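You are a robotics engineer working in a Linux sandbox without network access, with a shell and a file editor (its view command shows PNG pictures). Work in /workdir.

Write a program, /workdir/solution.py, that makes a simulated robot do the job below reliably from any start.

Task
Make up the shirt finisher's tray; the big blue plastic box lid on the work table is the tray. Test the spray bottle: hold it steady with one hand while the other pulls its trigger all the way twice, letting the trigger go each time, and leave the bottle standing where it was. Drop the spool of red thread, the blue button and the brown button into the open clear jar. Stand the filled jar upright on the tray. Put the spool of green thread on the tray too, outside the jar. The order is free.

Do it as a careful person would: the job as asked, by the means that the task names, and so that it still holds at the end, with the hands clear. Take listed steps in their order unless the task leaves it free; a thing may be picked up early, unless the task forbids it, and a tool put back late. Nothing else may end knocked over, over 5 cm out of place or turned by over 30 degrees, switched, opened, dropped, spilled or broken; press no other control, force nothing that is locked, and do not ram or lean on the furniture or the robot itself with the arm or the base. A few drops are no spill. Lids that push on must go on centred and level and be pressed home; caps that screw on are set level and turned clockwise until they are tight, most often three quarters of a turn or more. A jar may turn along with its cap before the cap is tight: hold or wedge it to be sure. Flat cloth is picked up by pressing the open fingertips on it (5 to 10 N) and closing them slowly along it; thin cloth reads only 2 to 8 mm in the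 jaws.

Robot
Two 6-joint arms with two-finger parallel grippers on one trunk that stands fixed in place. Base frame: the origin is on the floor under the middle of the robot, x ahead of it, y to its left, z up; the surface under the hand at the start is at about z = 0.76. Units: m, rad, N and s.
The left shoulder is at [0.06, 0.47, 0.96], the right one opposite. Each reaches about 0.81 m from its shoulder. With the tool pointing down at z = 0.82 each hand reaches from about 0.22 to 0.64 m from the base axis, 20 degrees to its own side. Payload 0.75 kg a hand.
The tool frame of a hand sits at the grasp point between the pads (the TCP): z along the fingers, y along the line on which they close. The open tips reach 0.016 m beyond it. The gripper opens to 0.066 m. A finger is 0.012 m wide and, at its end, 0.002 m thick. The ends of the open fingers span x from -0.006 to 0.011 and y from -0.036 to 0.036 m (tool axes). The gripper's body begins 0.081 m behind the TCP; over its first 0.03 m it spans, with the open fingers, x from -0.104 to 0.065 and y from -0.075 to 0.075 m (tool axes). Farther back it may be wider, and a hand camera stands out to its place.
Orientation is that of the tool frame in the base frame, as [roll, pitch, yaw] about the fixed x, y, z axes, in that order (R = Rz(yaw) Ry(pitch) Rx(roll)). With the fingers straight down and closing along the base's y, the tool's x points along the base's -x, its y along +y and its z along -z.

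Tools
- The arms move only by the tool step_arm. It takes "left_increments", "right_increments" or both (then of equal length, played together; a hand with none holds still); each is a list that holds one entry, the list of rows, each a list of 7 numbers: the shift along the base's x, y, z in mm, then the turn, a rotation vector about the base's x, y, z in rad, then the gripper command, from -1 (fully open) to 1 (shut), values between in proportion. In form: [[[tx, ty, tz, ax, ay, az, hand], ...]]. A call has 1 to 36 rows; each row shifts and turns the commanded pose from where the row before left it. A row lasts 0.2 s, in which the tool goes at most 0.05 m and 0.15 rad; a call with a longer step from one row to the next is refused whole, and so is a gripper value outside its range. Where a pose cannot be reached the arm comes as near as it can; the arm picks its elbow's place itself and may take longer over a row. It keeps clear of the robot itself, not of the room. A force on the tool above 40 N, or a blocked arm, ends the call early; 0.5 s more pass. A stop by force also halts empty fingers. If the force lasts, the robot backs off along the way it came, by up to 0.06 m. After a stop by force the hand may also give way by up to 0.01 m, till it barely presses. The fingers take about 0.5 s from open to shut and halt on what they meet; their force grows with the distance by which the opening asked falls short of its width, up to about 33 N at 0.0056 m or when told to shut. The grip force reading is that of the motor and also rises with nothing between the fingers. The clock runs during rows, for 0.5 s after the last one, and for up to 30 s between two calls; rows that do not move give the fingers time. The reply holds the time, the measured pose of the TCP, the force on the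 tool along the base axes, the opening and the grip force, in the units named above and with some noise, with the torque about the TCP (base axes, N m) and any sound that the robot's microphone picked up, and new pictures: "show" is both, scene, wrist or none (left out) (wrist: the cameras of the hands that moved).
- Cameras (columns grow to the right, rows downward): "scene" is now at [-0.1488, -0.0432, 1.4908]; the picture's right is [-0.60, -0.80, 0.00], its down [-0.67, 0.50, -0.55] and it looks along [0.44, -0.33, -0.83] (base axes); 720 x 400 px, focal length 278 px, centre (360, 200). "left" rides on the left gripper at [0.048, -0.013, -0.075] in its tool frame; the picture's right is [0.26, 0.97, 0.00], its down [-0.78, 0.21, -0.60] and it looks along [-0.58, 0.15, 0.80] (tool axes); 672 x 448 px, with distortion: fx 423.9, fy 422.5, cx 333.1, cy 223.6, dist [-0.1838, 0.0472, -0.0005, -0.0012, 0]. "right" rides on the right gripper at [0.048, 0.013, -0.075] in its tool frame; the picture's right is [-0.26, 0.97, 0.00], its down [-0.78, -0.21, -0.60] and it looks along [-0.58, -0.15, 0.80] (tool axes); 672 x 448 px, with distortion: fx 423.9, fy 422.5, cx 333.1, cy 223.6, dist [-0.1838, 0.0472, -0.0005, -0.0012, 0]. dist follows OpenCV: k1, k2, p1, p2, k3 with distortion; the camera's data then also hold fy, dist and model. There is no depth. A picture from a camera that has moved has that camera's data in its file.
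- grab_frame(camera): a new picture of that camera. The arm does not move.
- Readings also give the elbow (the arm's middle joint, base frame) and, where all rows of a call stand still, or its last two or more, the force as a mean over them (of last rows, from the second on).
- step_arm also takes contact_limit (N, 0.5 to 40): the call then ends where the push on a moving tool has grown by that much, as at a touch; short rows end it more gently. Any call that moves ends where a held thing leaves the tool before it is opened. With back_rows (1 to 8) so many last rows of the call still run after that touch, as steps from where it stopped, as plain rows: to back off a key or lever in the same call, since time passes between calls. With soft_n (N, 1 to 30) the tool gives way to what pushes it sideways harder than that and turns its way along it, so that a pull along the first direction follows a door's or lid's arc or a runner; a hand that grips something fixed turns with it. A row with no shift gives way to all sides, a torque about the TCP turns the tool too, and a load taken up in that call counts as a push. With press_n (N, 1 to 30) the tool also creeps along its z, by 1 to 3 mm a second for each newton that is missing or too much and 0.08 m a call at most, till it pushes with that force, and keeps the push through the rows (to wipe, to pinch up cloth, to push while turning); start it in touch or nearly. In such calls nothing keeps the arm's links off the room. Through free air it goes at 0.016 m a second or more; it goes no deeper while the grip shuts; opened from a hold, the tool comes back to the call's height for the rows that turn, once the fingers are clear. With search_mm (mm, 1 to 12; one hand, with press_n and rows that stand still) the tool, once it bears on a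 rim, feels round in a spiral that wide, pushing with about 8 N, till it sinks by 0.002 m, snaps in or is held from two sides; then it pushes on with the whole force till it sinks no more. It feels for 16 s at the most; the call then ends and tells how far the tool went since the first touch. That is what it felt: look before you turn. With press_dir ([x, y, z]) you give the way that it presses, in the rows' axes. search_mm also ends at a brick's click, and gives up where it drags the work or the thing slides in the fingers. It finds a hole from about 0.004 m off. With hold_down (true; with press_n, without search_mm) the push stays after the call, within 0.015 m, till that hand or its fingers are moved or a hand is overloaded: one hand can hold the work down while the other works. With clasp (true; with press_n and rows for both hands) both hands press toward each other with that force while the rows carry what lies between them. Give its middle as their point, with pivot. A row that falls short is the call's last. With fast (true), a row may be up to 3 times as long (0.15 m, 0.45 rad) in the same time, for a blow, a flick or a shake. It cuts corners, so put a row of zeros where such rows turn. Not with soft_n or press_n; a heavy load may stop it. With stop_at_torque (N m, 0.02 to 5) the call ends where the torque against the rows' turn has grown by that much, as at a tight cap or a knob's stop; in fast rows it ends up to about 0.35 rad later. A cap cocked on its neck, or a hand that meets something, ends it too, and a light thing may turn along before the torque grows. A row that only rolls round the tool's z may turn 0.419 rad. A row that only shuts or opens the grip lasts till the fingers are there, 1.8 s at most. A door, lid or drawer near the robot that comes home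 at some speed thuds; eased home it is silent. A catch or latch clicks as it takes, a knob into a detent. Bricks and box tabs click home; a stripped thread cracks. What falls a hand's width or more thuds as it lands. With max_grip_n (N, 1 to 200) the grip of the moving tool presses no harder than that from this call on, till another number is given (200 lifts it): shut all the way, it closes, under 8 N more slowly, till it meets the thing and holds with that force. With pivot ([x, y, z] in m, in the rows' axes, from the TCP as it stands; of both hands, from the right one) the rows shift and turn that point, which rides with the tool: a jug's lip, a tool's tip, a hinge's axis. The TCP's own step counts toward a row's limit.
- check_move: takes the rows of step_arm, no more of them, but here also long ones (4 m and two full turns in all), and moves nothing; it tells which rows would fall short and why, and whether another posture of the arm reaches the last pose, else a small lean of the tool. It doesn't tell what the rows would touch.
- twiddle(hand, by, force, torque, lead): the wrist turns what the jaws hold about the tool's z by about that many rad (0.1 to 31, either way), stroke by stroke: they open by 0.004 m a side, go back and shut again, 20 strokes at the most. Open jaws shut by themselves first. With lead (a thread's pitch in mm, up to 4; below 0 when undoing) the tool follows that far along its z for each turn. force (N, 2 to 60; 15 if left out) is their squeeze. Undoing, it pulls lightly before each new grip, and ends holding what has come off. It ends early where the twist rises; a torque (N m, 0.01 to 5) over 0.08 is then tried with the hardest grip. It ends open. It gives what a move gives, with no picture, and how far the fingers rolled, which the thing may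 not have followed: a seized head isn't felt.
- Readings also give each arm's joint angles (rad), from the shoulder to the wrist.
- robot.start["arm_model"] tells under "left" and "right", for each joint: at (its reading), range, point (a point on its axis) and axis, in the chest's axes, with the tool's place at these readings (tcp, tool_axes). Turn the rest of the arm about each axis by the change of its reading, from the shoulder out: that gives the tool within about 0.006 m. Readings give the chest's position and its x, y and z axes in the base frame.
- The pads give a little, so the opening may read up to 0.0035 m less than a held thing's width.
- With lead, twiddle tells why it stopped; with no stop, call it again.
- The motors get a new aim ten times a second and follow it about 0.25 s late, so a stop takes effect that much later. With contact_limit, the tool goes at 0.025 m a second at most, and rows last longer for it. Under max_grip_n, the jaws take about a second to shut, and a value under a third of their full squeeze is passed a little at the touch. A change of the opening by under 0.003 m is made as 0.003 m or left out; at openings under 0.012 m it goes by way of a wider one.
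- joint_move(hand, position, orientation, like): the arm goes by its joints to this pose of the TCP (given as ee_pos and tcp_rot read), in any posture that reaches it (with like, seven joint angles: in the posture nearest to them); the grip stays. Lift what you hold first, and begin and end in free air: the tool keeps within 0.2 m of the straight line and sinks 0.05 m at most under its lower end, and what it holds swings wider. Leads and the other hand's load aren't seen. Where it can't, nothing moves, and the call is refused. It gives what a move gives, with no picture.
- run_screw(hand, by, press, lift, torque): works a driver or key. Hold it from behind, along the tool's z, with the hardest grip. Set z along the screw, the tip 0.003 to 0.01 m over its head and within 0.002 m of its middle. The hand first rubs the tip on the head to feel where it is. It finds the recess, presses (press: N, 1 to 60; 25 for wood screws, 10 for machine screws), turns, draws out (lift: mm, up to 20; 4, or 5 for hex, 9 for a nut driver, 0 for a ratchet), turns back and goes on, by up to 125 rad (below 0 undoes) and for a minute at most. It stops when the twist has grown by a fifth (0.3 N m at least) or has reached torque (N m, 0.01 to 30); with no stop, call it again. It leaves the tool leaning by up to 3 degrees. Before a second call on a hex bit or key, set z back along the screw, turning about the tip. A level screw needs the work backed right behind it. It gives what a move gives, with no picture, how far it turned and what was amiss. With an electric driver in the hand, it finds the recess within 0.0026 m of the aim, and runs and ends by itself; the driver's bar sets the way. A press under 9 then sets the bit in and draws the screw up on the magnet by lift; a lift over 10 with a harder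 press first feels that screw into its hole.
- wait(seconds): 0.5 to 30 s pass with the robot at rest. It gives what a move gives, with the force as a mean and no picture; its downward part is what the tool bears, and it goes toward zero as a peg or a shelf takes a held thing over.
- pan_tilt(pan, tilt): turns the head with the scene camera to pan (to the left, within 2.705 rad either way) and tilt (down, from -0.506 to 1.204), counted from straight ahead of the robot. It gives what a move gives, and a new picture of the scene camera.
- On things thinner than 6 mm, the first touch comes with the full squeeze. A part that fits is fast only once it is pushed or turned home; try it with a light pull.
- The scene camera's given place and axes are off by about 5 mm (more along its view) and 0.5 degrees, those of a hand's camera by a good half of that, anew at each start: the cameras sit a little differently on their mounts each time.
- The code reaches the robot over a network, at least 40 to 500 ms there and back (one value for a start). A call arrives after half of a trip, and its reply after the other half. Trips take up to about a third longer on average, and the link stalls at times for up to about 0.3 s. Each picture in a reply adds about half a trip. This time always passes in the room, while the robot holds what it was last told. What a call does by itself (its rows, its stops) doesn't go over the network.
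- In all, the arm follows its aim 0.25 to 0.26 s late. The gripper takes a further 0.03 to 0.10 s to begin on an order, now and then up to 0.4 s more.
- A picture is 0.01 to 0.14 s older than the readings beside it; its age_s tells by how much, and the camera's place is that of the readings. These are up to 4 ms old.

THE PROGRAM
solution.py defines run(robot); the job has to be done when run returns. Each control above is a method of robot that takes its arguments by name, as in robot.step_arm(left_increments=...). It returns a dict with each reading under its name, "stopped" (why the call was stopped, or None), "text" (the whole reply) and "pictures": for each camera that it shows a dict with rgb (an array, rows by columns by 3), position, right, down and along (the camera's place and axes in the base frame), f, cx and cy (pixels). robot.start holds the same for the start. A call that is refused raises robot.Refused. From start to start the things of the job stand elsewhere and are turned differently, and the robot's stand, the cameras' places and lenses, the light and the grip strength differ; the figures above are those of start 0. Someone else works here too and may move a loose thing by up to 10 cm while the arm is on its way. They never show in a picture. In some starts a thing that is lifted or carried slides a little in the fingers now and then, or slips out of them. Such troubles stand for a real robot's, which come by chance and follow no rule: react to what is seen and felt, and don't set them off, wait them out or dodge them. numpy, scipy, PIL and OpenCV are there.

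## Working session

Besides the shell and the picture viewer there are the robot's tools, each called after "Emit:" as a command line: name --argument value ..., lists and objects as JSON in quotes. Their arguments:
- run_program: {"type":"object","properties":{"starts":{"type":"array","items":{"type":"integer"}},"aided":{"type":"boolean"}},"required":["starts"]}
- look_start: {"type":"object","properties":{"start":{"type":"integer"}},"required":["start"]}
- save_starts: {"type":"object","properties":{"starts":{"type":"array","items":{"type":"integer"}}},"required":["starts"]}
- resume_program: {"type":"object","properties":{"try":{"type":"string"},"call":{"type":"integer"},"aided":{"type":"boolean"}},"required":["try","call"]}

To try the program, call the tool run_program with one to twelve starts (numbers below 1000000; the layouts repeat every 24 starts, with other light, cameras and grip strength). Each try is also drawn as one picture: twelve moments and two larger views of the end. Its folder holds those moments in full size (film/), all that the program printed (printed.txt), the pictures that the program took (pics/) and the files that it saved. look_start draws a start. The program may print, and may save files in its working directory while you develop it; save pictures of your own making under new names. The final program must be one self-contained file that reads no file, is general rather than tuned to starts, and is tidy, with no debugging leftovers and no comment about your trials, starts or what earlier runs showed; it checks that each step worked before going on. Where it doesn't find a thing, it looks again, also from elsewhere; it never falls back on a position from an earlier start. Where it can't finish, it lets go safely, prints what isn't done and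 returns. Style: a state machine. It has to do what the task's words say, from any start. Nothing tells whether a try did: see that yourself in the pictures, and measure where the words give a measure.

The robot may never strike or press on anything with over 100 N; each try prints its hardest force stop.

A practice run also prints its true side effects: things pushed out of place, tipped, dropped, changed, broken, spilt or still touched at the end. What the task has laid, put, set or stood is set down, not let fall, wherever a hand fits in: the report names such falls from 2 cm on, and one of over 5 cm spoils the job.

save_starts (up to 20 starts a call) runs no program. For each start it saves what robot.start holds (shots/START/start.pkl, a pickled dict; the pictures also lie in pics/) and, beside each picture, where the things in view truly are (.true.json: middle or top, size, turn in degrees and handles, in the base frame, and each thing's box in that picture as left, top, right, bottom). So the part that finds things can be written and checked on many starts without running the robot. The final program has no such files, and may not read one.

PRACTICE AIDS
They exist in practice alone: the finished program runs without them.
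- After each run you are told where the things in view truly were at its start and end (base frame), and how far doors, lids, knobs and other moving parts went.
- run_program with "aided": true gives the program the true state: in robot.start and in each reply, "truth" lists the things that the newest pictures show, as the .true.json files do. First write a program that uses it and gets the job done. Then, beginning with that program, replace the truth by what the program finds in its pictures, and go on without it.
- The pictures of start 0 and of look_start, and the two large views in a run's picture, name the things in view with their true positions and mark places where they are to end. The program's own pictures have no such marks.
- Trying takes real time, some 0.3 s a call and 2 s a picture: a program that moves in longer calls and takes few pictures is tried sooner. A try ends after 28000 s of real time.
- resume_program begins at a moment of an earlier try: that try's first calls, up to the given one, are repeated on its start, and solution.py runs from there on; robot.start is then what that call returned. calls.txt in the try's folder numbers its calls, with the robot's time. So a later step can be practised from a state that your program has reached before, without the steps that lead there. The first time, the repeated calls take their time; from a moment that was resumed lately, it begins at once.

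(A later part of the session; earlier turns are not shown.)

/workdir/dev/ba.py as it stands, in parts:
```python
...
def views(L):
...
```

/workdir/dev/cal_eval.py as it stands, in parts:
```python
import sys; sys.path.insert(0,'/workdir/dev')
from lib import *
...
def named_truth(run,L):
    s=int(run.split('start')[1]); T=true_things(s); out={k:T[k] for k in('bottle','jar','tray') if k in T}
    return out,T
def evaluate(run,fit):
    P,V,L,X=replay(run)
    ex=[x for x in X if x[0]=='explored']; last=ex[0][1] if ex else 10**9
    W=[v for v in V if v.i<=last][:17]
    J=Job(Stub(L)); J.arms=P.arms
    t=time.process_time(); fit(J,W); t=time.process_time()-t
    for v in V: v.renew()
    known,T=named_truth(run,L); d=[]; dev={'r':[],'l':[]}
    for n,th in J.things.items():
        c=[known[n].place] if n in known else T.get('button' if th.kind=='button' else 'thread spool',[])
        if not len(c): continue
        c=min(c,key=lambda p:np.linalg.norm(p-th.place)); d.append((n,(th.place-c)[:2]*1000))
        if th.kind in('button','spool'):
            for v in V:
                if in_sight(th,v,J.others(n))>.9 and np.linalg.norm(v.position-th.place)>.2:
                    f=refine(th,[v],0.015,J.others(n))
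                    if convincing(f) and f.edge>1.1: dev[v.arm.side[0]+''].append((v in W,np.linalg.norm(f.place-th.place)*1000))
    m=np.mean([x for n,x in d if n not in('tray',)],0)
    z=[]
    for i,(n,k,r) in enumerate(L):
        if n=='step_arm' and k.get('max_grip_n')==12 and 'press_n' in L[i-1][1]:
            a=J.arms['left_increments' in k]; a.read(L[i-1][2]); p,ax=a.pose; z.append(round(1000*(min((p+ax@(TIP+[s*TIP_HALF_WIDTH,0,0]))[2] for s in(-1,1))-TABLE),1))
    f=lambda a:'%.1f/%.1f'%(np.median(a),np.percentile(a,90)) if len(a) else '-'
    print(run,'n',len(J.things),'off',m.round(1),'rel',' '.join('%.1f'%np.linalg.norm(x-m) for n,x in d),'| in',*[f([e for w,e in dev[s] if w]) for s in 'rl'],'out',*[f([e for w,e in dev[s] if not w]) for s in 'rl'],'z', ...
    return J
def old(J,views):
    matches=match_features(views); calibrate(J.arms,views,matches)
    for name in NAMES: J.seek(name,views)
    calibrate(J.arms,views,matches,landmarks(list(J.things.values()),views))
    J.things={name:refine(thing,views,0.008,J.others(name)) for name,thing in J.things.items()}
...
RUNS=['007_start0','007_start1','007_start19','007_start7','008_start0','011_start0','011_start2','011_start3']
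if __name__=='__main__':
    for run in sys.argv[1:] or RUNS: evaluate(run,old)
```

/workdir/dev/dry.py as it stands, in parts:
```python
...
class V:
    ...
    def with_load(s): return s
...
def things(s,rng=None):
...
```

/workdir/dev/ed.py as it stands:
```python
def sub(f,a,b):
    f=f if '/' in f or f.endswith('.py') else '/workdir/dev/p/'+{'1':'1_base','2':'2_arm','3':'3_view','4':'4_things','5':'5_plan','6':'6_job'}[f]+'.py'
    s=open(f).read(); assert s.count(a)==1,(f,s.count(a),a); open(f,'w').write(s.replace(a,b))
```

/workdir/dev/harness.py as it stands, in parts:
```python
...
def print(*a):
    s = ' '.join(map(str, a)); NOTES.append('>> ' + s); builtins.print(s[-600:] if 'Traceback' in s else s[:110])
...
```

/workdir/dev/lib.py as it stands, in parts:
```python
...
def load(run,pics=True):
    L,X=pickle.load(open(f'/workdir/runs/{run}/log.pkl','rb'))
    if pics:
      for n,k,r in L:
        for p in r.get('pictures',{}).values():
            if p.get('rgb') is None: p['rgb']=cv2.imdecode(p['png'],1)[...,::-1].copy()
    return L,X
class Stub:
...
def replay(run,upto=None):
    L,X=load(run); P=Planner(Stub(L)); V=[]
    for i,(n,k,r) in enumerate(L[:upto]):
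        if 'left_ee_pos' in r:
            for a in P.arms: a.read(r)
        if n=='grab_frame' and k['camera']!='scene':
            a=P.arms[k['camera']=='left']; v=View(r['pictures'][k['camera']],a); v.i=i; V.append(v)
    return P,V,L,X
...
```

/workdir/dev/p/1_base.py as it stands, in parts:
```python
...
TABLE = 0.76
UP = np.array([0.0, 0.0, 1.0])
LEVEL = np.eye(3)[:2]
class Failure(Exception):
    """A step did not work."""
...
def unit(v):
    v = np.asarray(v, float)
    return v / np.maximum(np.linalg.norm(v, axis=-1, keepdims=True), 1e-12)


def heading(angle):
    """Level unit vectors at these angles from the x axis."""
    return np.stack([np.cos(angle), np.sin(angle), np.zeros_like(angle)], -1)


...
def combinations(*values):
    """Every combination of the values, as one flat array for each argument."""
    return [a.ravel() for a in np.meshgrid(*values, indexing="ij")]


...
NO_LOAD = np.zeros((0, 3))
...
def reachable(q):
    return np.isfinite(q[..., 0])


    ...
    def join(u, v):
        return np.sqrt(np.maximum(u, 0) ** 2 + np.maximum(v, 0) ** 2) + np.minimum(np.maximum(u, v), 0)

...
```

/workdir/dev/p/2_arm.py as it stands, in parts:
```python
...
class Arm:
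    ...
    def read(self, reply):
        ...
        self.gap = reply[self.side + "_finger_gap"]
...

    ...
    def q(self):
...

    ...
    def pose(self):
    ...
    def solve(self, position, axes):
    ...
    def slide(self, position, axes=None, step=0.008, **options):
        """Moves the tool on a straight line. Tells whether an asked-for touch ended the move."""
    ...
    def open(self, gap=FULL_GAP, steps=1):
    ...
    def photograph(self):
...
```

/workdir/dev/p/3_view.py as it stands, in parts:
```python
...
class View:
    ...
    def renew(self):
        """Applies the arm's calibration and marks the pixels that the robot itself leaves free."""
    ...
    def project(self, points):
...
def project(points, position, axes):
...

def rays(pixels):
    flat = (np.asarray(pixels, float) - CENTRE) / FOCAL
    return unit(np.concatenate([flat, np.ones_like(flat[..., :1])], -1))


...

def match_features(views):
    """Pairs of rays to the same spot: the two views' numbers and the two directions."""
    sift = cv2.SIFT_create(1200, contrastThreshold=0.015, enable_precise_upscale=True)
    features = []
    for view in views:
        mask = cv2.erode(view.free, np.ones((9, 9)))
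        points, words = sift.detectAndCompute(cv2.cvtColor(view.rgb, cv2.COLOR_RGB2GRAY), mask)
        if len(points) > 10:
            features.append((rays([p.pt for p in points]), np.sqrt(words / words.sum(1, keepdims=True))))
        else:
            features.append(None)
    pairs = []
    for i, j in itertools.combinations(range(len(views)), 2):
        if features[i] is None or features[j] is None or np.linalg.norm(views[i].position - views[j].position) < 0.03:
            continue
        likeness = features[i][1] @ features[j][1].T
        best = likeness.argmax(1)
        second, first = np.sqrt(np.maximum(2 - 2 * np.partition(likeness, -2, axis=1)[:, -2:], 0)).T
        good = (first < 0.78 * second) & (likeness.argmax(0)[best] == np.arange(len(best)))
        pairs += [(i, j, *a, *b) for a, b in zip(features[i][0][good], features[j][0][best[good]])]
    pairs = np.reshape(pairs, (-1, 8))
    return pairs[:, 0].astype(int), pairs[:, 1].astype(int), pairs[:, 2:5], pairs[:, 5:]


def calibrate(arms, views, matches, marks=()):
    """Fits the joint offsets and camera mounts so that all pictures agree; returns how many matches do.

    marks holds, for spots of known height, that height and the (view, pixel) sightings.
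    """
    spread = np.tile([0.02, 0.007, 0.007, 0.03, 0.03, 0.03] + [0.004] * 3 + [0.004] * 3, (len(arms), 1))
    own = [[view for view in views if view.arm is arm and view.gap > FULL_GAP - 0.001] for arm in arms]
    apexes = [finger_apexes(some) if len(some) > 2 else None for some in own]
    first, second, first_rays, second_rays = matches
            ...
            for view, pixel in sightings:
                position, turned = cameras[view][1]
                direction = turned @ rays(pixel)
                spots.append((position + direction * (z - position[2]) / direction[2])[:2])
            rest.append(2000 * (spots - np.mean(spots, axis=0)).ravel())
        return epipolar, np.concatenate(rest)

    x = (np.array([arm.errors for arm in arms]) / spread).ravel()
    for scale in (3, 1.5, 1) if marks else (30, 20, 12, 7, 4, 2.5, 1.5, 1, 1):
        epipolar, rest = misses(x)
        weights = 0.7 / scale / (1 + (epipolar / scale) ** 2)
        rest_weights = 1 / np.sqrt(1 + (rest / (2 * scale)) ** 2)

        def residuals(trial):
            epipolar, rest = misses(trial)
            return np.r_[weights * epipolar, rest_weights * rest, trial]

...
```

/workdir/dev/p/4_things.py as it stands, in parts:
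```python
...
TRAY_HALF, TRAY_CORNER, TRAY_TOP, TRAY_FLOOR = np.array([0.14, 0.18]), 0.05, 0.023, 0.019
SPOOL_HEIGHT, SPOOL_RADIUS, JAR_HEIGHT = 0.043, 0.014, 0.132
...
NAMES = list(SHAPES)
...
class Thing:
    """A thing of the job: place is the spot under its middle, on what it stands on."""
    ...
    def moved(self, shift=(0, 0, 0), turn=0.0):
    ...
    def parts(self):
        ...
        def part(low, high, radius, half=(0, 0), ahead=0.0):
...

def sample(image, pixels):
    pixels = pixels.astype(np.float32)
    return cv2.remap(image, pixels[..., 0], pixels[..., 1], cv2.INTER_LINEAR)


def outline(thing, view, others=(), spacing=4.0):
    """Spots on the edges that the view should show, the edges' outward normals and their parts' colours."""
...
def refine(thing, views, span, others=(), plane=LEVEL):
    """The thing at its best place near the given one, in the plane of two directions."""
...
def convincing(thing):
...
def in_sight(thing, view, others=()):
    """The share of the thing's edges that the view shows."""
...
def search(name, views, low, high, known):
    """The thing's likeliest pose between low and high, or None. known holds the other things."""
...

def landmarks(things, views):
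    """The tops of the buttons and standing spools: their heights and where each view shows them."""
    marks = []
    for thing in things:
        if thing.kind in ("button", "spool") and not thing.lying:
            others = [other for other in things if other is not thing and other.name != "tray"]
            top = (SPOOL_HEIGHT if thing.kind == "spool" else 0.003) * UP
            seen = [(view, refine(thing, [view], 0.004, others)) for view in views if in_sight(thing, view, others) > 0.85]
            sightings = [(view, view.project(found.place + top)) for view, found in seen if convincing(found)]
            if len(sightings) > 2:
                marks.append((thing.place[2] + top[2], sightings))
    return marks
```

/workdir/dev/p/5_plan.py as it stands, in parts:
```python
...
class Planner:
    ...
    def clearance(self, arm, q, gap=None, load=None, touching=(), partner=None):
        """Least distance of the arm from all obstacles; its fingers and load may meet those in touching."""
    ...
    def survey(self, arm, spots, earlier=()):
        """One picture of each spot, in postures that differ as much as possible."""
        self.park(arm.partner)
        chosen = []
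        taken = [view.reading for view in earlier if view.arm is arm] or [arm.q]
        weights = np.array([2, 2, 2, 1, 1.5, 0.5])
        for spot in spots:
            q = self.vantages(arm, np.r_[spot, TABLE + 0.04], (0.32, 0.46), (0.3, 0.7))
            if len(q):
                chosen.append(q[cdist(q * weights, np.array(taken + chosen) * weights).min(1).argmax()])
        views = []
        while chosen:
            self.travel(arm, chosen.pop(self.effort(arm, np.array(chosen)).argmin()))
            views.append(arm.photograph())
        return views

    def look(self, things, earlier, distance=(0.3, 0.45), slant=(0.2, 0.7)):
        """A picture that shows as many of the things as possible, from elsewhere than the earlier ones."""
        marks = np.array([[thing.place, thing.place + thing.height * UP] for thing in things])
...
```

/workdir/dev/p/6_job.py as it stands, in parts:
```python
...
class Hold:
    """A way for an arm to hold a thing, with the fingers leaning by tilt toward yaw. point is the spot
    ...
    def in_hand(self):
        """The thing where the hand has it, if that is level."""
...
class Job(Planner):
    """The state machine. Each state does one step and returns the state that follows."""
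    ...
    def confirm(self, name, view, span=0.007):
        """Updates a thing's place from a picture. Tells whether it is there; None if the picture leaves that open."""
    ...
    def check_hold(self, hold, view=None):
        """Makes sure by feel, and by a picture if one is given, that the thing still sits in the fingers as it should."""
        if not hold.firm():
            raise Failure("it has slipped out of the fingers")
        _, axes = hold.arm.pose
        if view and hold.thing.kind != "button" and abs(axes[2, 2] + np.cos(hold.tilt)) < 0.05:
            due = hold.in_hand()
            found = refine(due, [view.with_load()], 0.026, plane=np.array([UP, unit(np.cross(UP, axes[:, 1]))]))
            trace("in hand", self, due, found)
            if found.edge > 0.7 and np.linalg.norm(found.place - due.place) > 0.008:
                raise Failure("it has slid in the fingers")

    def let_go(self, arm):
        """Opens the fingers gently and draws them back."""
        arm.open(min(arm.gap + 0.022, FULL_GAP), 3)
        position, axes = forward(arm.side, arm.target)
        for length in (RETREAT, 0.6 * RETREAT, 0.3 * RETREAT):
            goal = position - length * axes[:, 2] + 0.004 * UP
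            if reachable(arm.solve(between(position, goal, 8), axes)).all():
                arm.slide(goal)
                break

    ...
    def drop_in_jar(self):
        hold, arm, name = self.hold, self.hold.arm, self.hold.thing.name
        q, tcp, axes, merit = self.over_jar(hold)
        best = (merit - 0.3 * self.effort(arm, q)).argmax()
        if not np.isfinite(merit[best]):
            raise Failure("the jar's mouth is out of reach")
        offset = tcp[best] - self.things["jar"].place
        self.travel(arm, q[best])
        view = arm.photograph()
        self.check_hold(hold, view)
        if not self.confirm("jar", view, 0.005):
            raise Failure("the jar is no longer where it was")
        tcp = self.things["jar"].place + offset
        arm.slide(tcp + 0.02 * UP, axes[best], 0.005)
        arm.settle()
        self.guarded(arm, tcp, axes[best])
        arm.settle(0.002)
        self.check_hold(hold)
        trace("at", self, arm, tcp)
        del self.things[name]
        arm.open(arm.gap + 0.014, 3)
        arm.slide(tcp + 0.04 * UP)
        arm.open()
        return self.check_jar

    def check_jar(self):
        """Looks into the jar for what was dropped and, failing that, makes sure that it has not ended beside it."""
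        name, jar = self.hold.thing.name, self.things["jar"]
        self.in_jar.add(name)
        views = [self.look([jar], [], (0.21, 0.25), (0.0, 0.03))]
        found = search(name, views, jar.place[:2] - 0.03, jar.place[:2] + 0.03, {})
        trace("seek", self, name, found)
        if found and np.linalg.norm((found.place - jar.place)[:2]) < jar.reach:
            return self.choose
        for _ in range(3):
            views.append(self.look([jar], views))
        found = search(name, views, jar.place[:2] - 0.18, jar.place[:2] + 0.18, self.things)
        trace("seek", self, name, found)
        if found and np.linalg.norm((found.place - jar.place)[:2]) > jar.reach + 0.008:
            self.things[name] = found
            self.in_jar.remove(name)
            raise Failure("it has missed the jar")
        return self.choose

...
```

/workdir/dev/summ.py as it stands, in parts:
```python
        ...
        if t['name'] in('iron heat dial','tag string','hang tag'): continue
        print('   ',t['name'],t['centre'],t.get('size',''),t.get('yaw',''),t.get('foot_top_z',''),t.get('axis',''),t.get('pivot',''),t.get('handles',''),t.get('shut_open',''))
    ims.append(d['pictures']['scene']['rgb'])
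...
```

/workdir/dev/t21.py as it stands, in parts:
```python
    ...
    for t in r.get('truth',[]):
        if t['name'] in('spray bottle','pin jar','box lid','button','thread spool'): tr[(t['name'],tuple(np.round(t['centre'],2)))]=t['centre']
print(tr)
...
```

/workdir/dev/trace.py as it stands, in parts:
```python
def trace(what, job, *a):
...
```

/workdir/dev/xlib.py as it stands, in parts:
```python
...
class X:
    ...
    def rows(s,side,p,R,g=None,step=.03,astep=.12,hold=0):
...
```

```bash
cd /workdir && python3 - <<'E'
import sys; sys.path.insert(0,'/workdir/dev')
from ed import sub
s=open('dev/p/3_view.py').read()
a=s.index('def match_features'); b=s.index('def calibrate')
s=s[:a]+'''def features(view):
    """Distinct spots of the picture as laid flat on the table: their places, rays and descriptions."""
    x, y = np.arange(0.1, 0.95, 0.001), np.arange(-0.7, 0.6, 0.001)
    grid = np.column_stack(combinations(x, y, TABLE + 0.02)).reshape(len(x), len(y), 3)
    pixels = view.project(grid)
    flat = sample(cv2.cvtColor(view.rgb, cv2.COLOR_RGB2GRAY), pixels)
    mask = sample(view.free, pixels) * (np.linalg.norm(grid - view.position, axis=2) < 0.75)
    sift = cv2.SIFT_create(1500, contrastThreshold=0.008, enable_precise_upscale=True)
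    points = {point.pt: point for point in sift.detect(flat, cv2.erode(mask, np.ones((9, 9))))}
    if len(points) < 10:
        return None
    for point in points.values():
        point.angle = 0
    points, words = sift.compute(flat, list(points.values()))
    places = grid[0, 0] + 0.001 * np.array([[point.pt[1], point.pt[0], 0] for point in points])
    return places, rays(view.project(places)), np.sqrt(words / words.sum(1, keepdims=True))


def match_features(views):
    """Pairs of rays to the same spot: the two views' numbers and the two directions."""
    found = [(k, *some) for k, some in enumerate(map(features, views)) if some]
    pairs = []
    for (i, places_i, rays_i, words_i), (j, places_j, rays_j, words_j) in itertools.combinations(found, 2):
        if np.linalg.norm(views[i].position - views[j].position) > 0.03:
            likeness = words_i @ words_j.T * (cdist(places_i, places_j) < 0.08)
            best = likeness.argmax(1)
            second, first = np.sqrt(np.maximum(2 - 2 * np.partition(likeness, -2, axis=1)[:, -2:], 0)).T
            good = np.flatnonzero((first < np.minimum(0.8 * second, 0.45)) & (likeness.argmax(0)[best] == np.arange(len(best))))
            pairs += [(i, j, *rays_i[k], *rays_j[best[k]]) for k in good[np.argsort(first[good] / second[good])[:40]]]
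    pairs = np.reshape(pairs, (-1, 8))
    return pairs[:, 0].astype(int), pairs[:, 1].astype(int), pairs[:, 2:5], pairs[:, 5:]


'''+s[b:]
s=s.replace('''def rays(pixels):''','''def sample(image, pixels):
    pixels = pixels.astype(np.float32)
    return cv2.remap(image, pixels[..., 0], pixels[..., 1], cv2.INTER_LINEAR)


def rays(pixels):''')
s=s.replace("for scale in (3, 1.5, 1) if marks else","for scale in (7, 4, 2.5, 1.5, 1) if marks else")
open('dev/p/3_view.py','w').write(s)
sub('4','''def sample(image, pixels):
    pixels = pixels.astype(np.float32)
    return cv2.remap(image, pixels[..., 0], pixels[..., 1], cv2.INTER_LINEAR)


''','')
s=open('dev/p/4_things.py').read()
a=s.index('def landmarks')
s=s[:a]+'''def landmarks(things, views):
    """The tops of the buttons, the standing spools and the bottle: their heights and where each view shows them."""
    marks = []
    for thing in things:
        height = {"button": 0.003, "spool": 0.7 * SPOOL_HEIGHT, "bottle": 0.22}.get(thing.kind)
        if height and not thing.lying:
            others = [other for other in things if other is not thing and other.name != "tray"]
            mark = Thing("sprayer", thing.place, thing.yaw) if thing.kind == "bottle" else thing
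            seen = [(view, refine(mark, [view], 0.012, others)) for view in views if in_sight(mark, view, others) > 0.85]
            sightings = [(view, view.project(found.place + height * UP)) for view, found in seen if convincing(found)]
            if len(sightings) > 2:
                marks.append((thing.place[2] + height, sightings))
    return marks

'''
open('dev/p/4_things.py','w').write(s)
E
export OMP_NUM_THREADS=1 OPENBLAS_NUM_THREADS=1; (python3 dev/cal_eval.py 007_start0 007_start1 007_start19 007_start7 > /tmp/a.txt 2>&1 &  python3 dev/cal_eval.py 008_start0 011_start0 011_start2 011_start3 > /tmp/b.txt 2>&1; wait); cat /tmp/a.txt /tmp/b.txt
```

```text
007_start0 n 7 off [-0.4 -3. ] rel 3.8 1.4 0.9 0.3 2.4 1.3 2.2 | in 0.9/2.2 0.7/1.3 out - - z [] t27
007_start1 n 7 off [0.1 0.4] rel 1.8 1.3 0.4 0.5 0.8 0.5 1.6 | in 0.7/2.4 1.0/2.1 out - - z [] t27
007_start19 n 7 off [9.3 1.1] rel 0.9 2.0 0.3 0.3 0.5 0.9 0.8 | in 0.9/2.1 0.9/2.1 out - - z [] t27
007_start7 n 7 off [ 0.1 -1.1] rel 0.4 0.3 0.5 0.3 0.4 0.3 0.1 | in 0.4/2.4 0.8/1.1 out - - z [] t21
008_start0 n 7 off [-1.1 -4. ] rel 3.8 1.5 0.9 0.4 2.4 1.3 2.5 | in 0.7/1.9 0.6/1.7 out 1.1/2.9 - z [np.float64(0.6), np.float64(2.8), np.float64(1.5)] t31
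011_start0 n 7 off [-0.8 -4.3] rel 4.3 1.6 0.9 0.3 2.4 1.3 2.4 | in 1.0/1.6 0.6/1.7 out 0.9/1.9 0.4/2.6 z [np.float64(0.3), np.float64(0.9)] t30
011_start2 n 7 off [-0.8  3.6] rel 1.5 2.0 0.4 0.1 0.4 1.1 1.6 | in 0.9/2.8 0.6/1.1 out 1.0/2.7 - z [np.float64(2.5), np.float64(2.2)] t30
011_start3 n 7 off [ 1.1 -1. ] rel 2.1 0.7 0.7 0.1 0.9 0.5 0.9 | in 1.0/2.6 0.7/1.7 out 1.0/3.3 - z [np.float64(1.7), np.float64(3.4), np.float64(3.7)] t30
```

```bash
cd /workdir && cat > dev/scores.py <<'E'
import sys; sys.path.insert(0,'/workdir/dev')
from cal_eval import *
def tracked(L):
    """true things by my names at each call (last known)"""
    cur={}; out=[]; first={}
    for n,k,r in L:
        seen=[t for t in r.get('truth',[]) if t['name'] in('spray bottle','pin jar','box lid','button','thread spool')]
        out.append(seen)
    return out
def calibrated(run):
    f=f'/tmp/cal_{run}.pkl'
    P,V,L,X=replay(run); J=Job(Stub(L)); J.arms=P.arms
    ex=[x for x in X if x[0]=='explored'][0]
    if os.path.exists(f): E,T=pickle.load(open(f,'rb'))
    elif int(run[:3])>11: E,T=ex[3],ex[2]
    else:
        old(J,[v for v in V if v.i<=ex[1]]); E=[a.errors for a in J.arms]; T={k:(t.place,t.yaw,t.lying) for k,t in J.things.items()}; pickle.dump((E,T),open(f,'wb'))
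    for a,e in zip(J.arms,E): a.errors=e
    for v in V: v.renew()
    J.things={k:Thing(k,*v) for k,v in T.items()}
    return J,V,L,X
def present(J,v,L,off,state):
    """things that truly stand free in this view, under my names"""
    out={}
    for t in L[v.i][2].get('truth',[]):
        kind={'spray bottle':'bottle','pin jar':'jar','box lid':'tray','button':'button','thread spool':'spool'}.get(t['name'])
        if not kind: continue
        foot=t.get('foot_top_z',[0])[0]
        if min(abs(foot-.76),abs(foot-.779))>.0025: continue
        p=np.r_[np.array(t['centre'][:2])+off,TABLE+(foot>.77)*TRAY_FLOOR]
        if kind in('button','spool'):
            if np.linalg.norm(p[:2]-state.get('jar',J.things['jar']).place[:2])<.035: continue
            c=[Thing(n,p,np.radians(t['yaw']),t.get('tilt',0)>45) for n in NAMES if n.endswith(kind)]
            near=[x for x in c if np.linalg.norm(x.place-state.get(x.name,J.things[x.name]).place)<.012]
            th=near[0] if near else max(c,key=lambda x:refine(x,[v],0.006).colour)
        else: th=Thing(kind,p,J.things[kind].yaw)
        out[th.name]=state[th.name]=th
    return out
if __name__=='__main__':
  for run in sys.argv[1:]:
    J,V,L,X=calibrated(run); known,T=named_truth(run,L); rng=np.random.default_rng(0)
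    off=(J.things['jar'].place-known['jar'].place)[:2]; state={}; rows=[]
    for v in V:
        if v.gap<.035: continue
        P=present(J,v,L,off,state)
        for n,t in P.items():
            o=[x for k,x in state.items() if k not in(n,'tray')]
            for null in (0,1,1):
                u=t.moved(null*rng.uniform(.035,.1)*heading(np.array(rng.uniform(0,7))))
                sh=in_sight(u,v,o)
                if sh<.3: continue
                f=refine(u,[v],0.009,o); mid=u.place+u.height/2*UP-v.position
                rows.append((run,v.i,v.arm.side[0],n,null,sh,np.linalg.norm(mid),-unit(mid)[2],f.edge,f.colour,np.linalg.norm(f.place-u.place),t.place[2]>TABLE))
    pickle.dump(rows,open(f'/tmp/sc_{run}.pkl','wb'))
E
cat > dev/sc_show.py <<'E'
import pickle,glob,numpy as np,sys
R=sum((pickle.load(open(f,'rb')) for f in glob.glob('/tmp/sc_*.pkl')),[])
def p(a,q): return ' '.join('%.2f'%x for x in np.percentile(a,q)) if len(a) else '-'
for n in ['tray','bottle','jar','red spool','green spool','blue button','brown button']:
  for nm,f in (('far full',lambda r:r[6]>.25 and r[5]>.75),('far part',lambda r:r[6]>.25 and r[5]<=.75),('near full',lambda r:r[6]<=.25 and r[5]>.75),('near part',lambda r:r[6]<=.25 and r[5]<=.75)):
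    a=[r for r in R if r[3]==n and f(r)]; y=[r for r in a if not r[4]]; z=[r for r in a if r[4]]
    if len(y)>2: print('%-13s %-9s'%(n,nm),'%3d'%len(y),'e',p([r[8] for r in y],[0,3,10,50]),'c',p([r[9] for r in y],[0,3,10,50]),'| null %3d'%len(z),'e',p([r[8] for r in z],[50,90,97,100]),'c',p([r[9] for r in z],[90,97,100]))
E
export OMP_NUM_THREADS=1 OPENBLAS_NUM_THREADS=1; (python3 dev/scores.py 008_start0 011_start2 &  python3 dev/scores.py 011_start0 011_start3; wait); python3 dev/sc_show.py
```

```text
tray          far full   12 e 1.53 1.59 1.72 1.92 c 0.31 0.32 0.36 0.52 | null  22 e 0.43 0.91 1.12 1.14 c 0.48 0.51 0.57
tray          far part   94 e 1.12 1.34 1.56 1.91 c 0.27 0.28 0.40 0.62 | null 189 e 0.57 1.06 1.37 1.83 c 0.65 0.74 0.81
bottle        far full   66 e 1.33 1.36 1.43 1.58 c 0.19 0.24 0.33 0.53 | null 112 e 0.20 0.41 0.55 0.65 c 0.25 0.34 0.46
bottle        far part   45 e 1.05 1.15 1.21 1.54 c 0.00 0.06 0.39 0.53 | null  90 e 0.25 0.49 0.74 1.06 c 0.32 0.39 0.64
bottle        near full   3 e 1.25 1.26 1.27 1.32 c 0.51 0.51 0.51 0.51 | null   7 e 0.21 0.35 0.38 0.40 c 0.34 0.37 0.38
bottle        near part  26 e 1.04 1.07 1.11 1.21 c 0.40 0.50 0.55 0.63 | null  36 e 0.22 0.40 0.47 0.57 c 0.29 0.31 0.31
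jar           far full   92 e 0.88 0.93 1.02 1.39 c 0.00 0.00 0.00 0.00 | null 164 e 0.23 0.46 0.56 0.70 c 0.00 0.00 0.00
jar           far part   58 e 0.45 0.46 0.50 1.05 c 0.00 0.00 0.00 0.00 | null 106 e 0.18 0.47 0.58 0.65 c 0.00 0.00 0.00
jar           near full  15 e 0.64 0.65 0.67 1.45 c 0.00 0.00 0.00 0.00 | null  11 e 0.19 0.25 0.25 0.25 c 0.00 0.00 0.00
red spool     far full   98 e 1.11 1.25 1.33 1.49 c 0.00 0.00 0.01 0.33 | null 184 e 0.18 0.47 0.60 0.73 c 0.00 0.00 0.00
red spool     far part   10 e 0.23 0.46 1.00 1.25 c 0.00 0.00 0.00 0.22 | null  32 e 0.20 0.51 0.72 0.98 c 0.00 0.00 0.00
red spool     near full  20 e 0.83 1.05 1.30 1.66 c 0.00 0.00 0.00 0.01 | null  17 e 0.16 0.33 0.38 0.41 c 0.00 0.00 0.00
green spool   far full  110 e 0.32 0.49 1.29 1.62 c 0.00 0.02 0.18 0.55 | null 194 e 0.24 0.52 0.64 1.36 c 0.00 0.12 0.32
green spool   far part   14 e 0.86 0.98 1.19 1.51 c 0.00 0.04 0.13 0.50 | null  35 e 0.33 0.56 1.00 1.49 c 0.00 0.08 0.40
green spool   near full   9 e 1.07 1.10 1.17 1.36 c 0.54 0.54 0.55 0.64 | null   9 e 0.21 0.38 0.42 0.44 c 0.08 0.11 0.12
blue button   far full   47 e 1.26 1.28 1.41 1.62 c 0.00 0.01 0.13 0.64 | null  82 e 0.15 0.29 0.34 0.81 c 0.00 0.00 0.00
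blue button   far part    3 e 1.08 1.08 1.08 1.09 c 0.50 0.51 0.51 0.54 | null  11 e 0.06 0.46 0.46 0.46 c 0.00 0.00 0.00
blue button   near full   8 e 1.60 1.62 1.66 1.92 c 0.00 0.00 0.00 0.45 | null   7 e 0.10 0.16 0.20 0.21 c 0.00 0.00 0.00
brown button  far full   45 e 0.35 1.08 1.19 1.59 c 0.00 0.00 0.00 0.35 | null  81 e 0.21 0.35 0.45 0.52 c 0.00 0.00 0.40
brown button  far part    4 e 0.95 0.96 1.01 1.20 c 0.00 0.00 0.00 0.16 | null  14 e 0.22 0.41 0.45 0.48 c 0.00 0.07 0.11
brown button  near full   9 e 2.02 2.03 2.05 2.13 c 0.25 0.27 0.29 0.51 | null   9 e 0.08 0.44 0.52 0.55 c 0.00 0.00 0.01
```

```bash
cd /workdir && python3 - <<'E'
import sys; sys.path.insert(0,'/workdir/dev')
from ed import sub
sub('4','''    parts += [(*part, False) for other in others for part in other.parts() if part[1] != "clear"]''','''    parts += [(*part, False) for other in others for part in other.parts()]''')
sub('4','''        if colour != "clear":
            covers''','''        if colour != "clear" or not wanted:
            covers''')
sub('4','''LEAST_MATCH = {"tray": (0.8, 0.1),''','''LEAST_MATCH = {"tray": (1.15, 0.1),''')
sub('4','''    if name != "bottle" and "bottle" in known:
        guesses = [guess for guess in guesses
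                   if np.linalg.norm((guess.place - known["bottle"].place)[:2]) > 0.025 + guess.reach]
''','''    if name != "tray":
        guesses = [guess for guess in guesses
                   if all(np.linalg.norm((guess.place - other.place)[:2]) > 0.8 * min(other.reach + guess.reach, 0.07) - 0.016
                          for other in others)]
''')
sub('3','''        view.load = NO_LOAD
        view.renew()
        return view''','''        view.free = self.filled
        return view''')
sub('3','''    def with_load(self):
        """The same view, with what the hand holds not masked out."""''','''    def unmasked(self):
        """The same view, with the fingers and their load not masked out."""''')
sub('5','''        q = q[reachable(q) & (np.abs(q[:, 3]) < 1.4) & (q[:, 4] > 0.45)]''','''        q = q[reachable(q) & (np.abs(q[:, 0]) < 1.6) & (q[:, 1] > -0.7) & (np.abs(q[:, 3]) < 1.4) & (q[:, 4] > 0.45)]''')
sub('6','''        found = refine(thing, [view], span, others)
        trace("confirm", self, name, view, share, found)
        if convincing(found) or found.edge > 1.15:
            if share > 0.45:
                self.things[name] = found
            return True
        return False if share > 0.45 and found.edge < 0.6 else None
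''','''        sight = thing.place + thing.height / 2 * UP - view.position
        steep = -unit(sight)[2] > 0.55
        found = refine(thing, [view], span, others, LEVEL if steep else np.array([UP, unit(np.cross(UP, sight))]))
        found.place[2] = thing.place[2]
        trace("confirm", self, name, view, share, found)
        near = np.linalg.norm(sight) < 0.25
        if convincing(found) or found.edge > (0.55 if near and name == "jar" else 0.8 if near else 1.15):
            if share > 0.45:
                self.things[name] = found
            return True
        return False if share > (0.75 if name == "jar" else 0.45) and found.edge < 0.55 else None
''')
sub('6','''            found = refine(due, [view.with_load()], 0.026, plane=np.array([UP, unit(np.cross(UP, axes[:, 1]))]))
            trace("in hand", self, due, found)
            if found.edge > 0.7 and np.linalg.norm(found.place - due.place) > 0.008:
                raise Failure("it has slid in the fingers")
''','''            pads = np.array([UP, unit(np.cross(UP, axes[:, 1]))])
            near, far = (refine(due, [view.unmasked()], span, plane=pads) for span in (0.004, 0.026))
            trace("in hand", self, due, near)
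            trace("in hand", self, due, far)
            if far.edge > near.edge + 0.2 and np.linalg.norm(far.place - due.place) > 0.008:
                raise Failure("it has slid in the fingers")
''')
E
cat > dev/t26.py <<'E'
import sys; sys.path.insert(0,'/workdir/dev')
from scores import *
import re
for run in sys.argv[1:]:
    J,V,L,X=calibrated(run); V={v.i:v for v in V}; hold=None
    for line in open(f'/workdir/runs/{run}/notes.txt'):
        m=re.match(r'\d+ hold (.*) (right|left) (-?\d+) (-?\d+) ',line)
        if m: hold=m.groups()
        m=re.match(r'(\d+) inhand (.*?) \[',line)
        if m and m[2]!='sprayer':
            v=V[int(m[1])]; arm=v.arm; arm.reading=v.reading
            h=Hold(Thing(hold[0],[0,0,0]),arm,np.radians(float(hold[3]))); h.yaw=np.radians(float(hold[2])); due=h.in_hand(); axes=arm.pose[1]
            pads=np.array([UP,unit(np.cross(UP,axes[:,1]))]); u=v.unmasked()
            near,far=(refine(due,[u],s,plane=pads) for s in (.004,.026))
            side=refine(far,[u],0.004,plane=np.array([axes[:,1],pads[1]]))
            t=min([t for t in L[v.i][2]['truth'] if t['name'] in('pin jar','thread spool') and (t['name']=='pin jar')==(hold[0]=='jar')],key=lambda t:np.linalg.norm(t['centre']-due.place))
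            print(run,v.i,hold[0],hold[3],'near',(pads@(near.place-due.place)*1000).round(1),'%.2f'%near.edge,'far',(pads@(far.place-due.place)*1000).round(1),'%.2f'%far.edge,'side %.1f %.2f'%(1000*(side.place-far.place)@axes[:,1],side.edge),'true',(pads@(t['centre']-due.place-due.height/2*UP)*1000).round(1),t['tilt'])
E
python3 dev/t26.py 011_start0 011_start2 011_start3
```

```text
011_start0 140 red spool -32 near [-0.6 -0.1] 1.97 far [-0.5 -0.1] 1.97 side 0.0 1.98 true [-0.2 -2.6] 1
011_start0 146 red spool -32 near [-0.1 -0.1] 2.09 far [-0.2 -0.1] 2.09 side -0.2 2.16 true [ 0.4 -0.3] 1
011_start0 179 red spool -16 near [-0.1 -0.7] 1.88 far [-0.1 -0.6] 1.89 side -0.3 1.98 true [-0.1 -2.7] 1
011_start0 184 red spool -16 near [-0.6 -0.5] 1.74 far [-0.6 -0.5] 1.75 side -0.4 1.93 true [-0.4  1.1] 1
011_start0 215 red spool -24 near [-0.8 -1.7] 1.82 far [-0.8 -1.7] 1.82 side 0.1 1.86 true [ 0.1 -3.7] 1
011_start0 220 red spool -24 near [-0.6 -1.6] 2.31 far [-0.6 -1.6] 2.31 side -0.0 2.31 true [ 0.1 -1.1] 0
011_start0 247 jar -8 near [-0.3 -1.4] 0.99 far [-0.4 -1.4] 0.99 side -0.2 1.00 true [-0.4  1.2] 0
011_start0 274 green spool -8 near [-0.2  0.6] 1.18 far [-0.1  0.6] 1.19 side -0.4 1.38 true [ 0.7 -3. ] 0
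011_start2 174 red spool -32 near [ 4.4 -2.8] 1.33 far [ 4.4 -2.8] 1.33 side 0.3 1.36 true [5.2 2.2] 1
011_start2 180 red spool -32 near [ 5.3 -2.2] 1.14 far [ 5.3 -2.2] 1.14 side 0.5 1.33 true [ 4.9 -4.7] 2
011_start2 208 red spool -24 near [ 5.3 -1.9] 1.62 far [ 5.3 -1.9] 1.62 side 0.2 1.67 true [5.5 2.4] 1
011_start2 213 red spool -24 near [ 4.2 -1.4] 1.25 far [ 4.2 -1.5] 1.25 side 0.2 1.27 true [3.8 1.8] 0
011_start2 237 jar -24 near [ 2.8 -0.4] 0.77 far [ 2.9 -0.7] 0.78 side -0.1 0.78 true [ 1.1 -5.1] 2
011_start2 261 green spool -8 near [ 4.6 -0.2] 1.14 far [ 4.7 -0.2] 1.14 side -0.2 1.14 true [5.2 4.5] 1
011_start3 158 red spool -16 near [5.6 1.2] 0.85 far [7.1 1.6] 0.95 side -1.9 0.93 true [1.7 0.1] 0
011_start3 163 red spool -16 near [ 5.6 -2.2] 0.76 far [ 9.9 -1.7] 1.01 side -0.6 1.12 true [ 5.5 -1. ] 4
011_start3 203 red spool -8 near [ 4.3 -0.3] 1.28 far [ 4.4 -0.3] 1.29 side -0.9 1.16 true [ 2.8 -0.6] 0
011_start3 207 red spool -8 near [ 3.5 -0.3] 1.10 far [ 3.5 -0.2] 1.10 side -1.1 1.31 true [0.7 0.4] 0
011_start3 235 jar 32 near [3.3 4.3] 0.47 far [21.7  1.2] 0.58 side 0.5 0.61 true [0.1 1. ] 1
011_start3 267 jar 32 near [-4.8 -5.6] 0.68 far [-5.3 -6.8] 0.69 side 0.0 0.69 true [0.8 0.1] 2
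011_start3 290 green spool -8 near [-4.  -2.9] 0.49 far [-1.6 -2.2] 0.51 side -1.9 1.03 true [-0.2 -1.4] 0
011_start3 319 green spool 0 near [4.3 4.3] 0.73 far [10.5  4.3] 0.80 side -0.2 0.82 true [1.7 2.3] 1
011_start3 348 green spool -16 near [ 0.9 -1.1] 0.83 far [ 0.8 -1.1] 0.83 side -1.0 1.25 true [ 0.6 -0.9] 1
```

```bash
cd /workdir && python3 - <<'E'
import sys; sys.path.insert(0,'/workdir/dev')
from ed import sub
s=open('dev/p/6_job.py').read()
a=s.index('            due = hold.in_hand()'); b=s.index('    def let_go')
s=s[:a]+'''            due, views = hold.in_hand(), [view.unmasked()]
            near = refine(due, views, 0.004)
            far = refine(near, views, 0.026, plane=np.array([UP, unit(np.cross(UP, axes[:, 1]))]))
            trace("in hand", self, due, near)
            trace("in hand", self, due, far)
            if far.edge > near.edge + 0.25 and np.linalg.norm(far.place - due.place) > 0.009:
                raise Failure("it has slid in the fingers")

'''+s[b:]
open('dev/p/6_job.py','w').write(s)
sub('6','''        if not self.confirm("jar", view, 0.005):
            raise Failure("the jar is no longer where it was")
        tcp = self.things["jar"].place + offset
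''','''        seen = self.confirm("jar", view, 0.005)
        if seen is None:
            asides = tcp[best] + 0.045 * UP + np.array([[0.045], [-0.045]]) * axes[best][:, 1]
            postures = arm.solve(asides, axes[best])
            room = np.where(reachable(postures), self.clearance(arm, np.nan_to_num(postures)), 0)
            if room.max() > 0.01:
                arm.slide(asides[room.argmax()], axes[best])
                seen = self.confirm("jar", arm.photograph(), 0.005)
                arm.slide(tcp[best] + 0.04 * UP, axes[best])
        if not seen:
            raise Failure("the jar is no longer where it was")
        tcp = self.things["jar"].place + offset
''')
s=open('dev/p/6_job.py').read()
a=s.index('        views = [self.look([jar], [], (0.21'); b=s.index('        found = search(name, views, jar.place[:2] - 0.18')
s=s[:a]+'''        views = []
        for distance, slant in [((0.21, 0.27), (0.12, 0.22))] * 2 + [((0.3, 0.45), (0.2, 0.7))] * 3:
            views.append(self.look([jar], views, distance, slant))
            found = search(name, views[-1:], jar.place[:2] - 0.03, jar.place[:2] + 0.03, {})
            trace("seek", self, name, found)
            if len(views) < 3 and found and np.linalg.norm((found.place - jar.place)[:2]) < jar.reach:
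                return self.choose
'''+s[b:]
open('dev/p/6_job.py','w').write(s)
s=open('dev/t26.py').read()
s=s.replace("near,far=(refine(due,[u],s,plane=pads) for s in (.004,.026))","near=refine(due,[u],.004); far=refine(near,[u],.026,plane=pads)")
open('dev/t26.py','w').write(s)
E
python3 dev/t26.py 011_start2 011_start3
```

```text
011_start2 174 red spool -32 near [ 0. -3.] 0.84 far [ 0.4 -2.7] 0.86 side 0.1 0.87 true [5.2 2.2] 1
011_start2 180 red spool -32 near [ 0.  -0.7] 0.85 far [ 5.2 -2.2] 1.13 side 0.5 1.30 true [ 4.9 -4.7] 2
011_start2 208 red spool -24 near [ 0.  -3.4] 0.87 far [ 5.6 -1.9] 1.69 side 0.1 1.71 true [5.5 2.4] 1
011_start2 213 red spool -24 near [ 0.  -1.1] 0.78 far [ 1.1 -1.7] 0.85 side 0.2 0.90 true [3.8 1.8] 0
011_start2 237 jar -24 near [ 0.  -0.6] 0.66 far [ 3. -1.] 0.75 side -0.2 0.77 true [ 1.1 -5.1] 2
011_start2 261 green spool -8 near [ 0.  -1.7] 0.76 far [ 0.4 -1.7] 0.78 side 0.2 0.78 true [5.2 4.5] 1
011_start3 158 red spool -16 near [ 0.  -0.7] 1.48 far [ 1.1 -0.7] 1.61 side 0.4 1.77 true [1.7 0.1] 0
011_start3 163 red spool -16 near [ 0.  -3.4] 1.20 far [ 0.3 -3.4] 1.21 side 0.1 1.21 true [ 5.5 -1. ] 4
011_start3 203 red spool -8 near [ 0.  -2.1] 1.30 far [ 0.3 -2. ] 1.32 side 0.2 1.33 true [ 2.8 -0.6] 0
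011_start3 207 red spool -8 near [ 0.  -1.9] 1.61 far [ 0.3 -1.8] 1.63 side 0.2 1.67 true [0.7 0.4] 0
011_start3 235 jar 32 near [ 0.  -3.6] 0.46 far [17.7  1.6] 0.50 side 2.9 0.50 true [0.1 1. ] 1
011_start3 267 jar 32 near [ 0.  -3.7] 0.47 far [-8.3 -9.5] 0.73 side -0.0 0.73 true [0.8 0.1] 2
011_start3 290 green spool -8 near [ 0.  -1.2] 1.04 far [-1.1 -2. ] 1.01 side -0.3 1.07 true [-0.2 -1.4] 0
011_start3 319 green spool 0 near [0.  0.6] 1.11 far [0.1 0.6] 1.12 side 0.0 1.12 true [1.7 2.3] 1
011_start3 348 green spool -16 near [ 0.  -1.4] 1.27 far [ 0.  -1.4] 1.27 side 0.0 1.27 true [ 0.6 -0.9] 1
```

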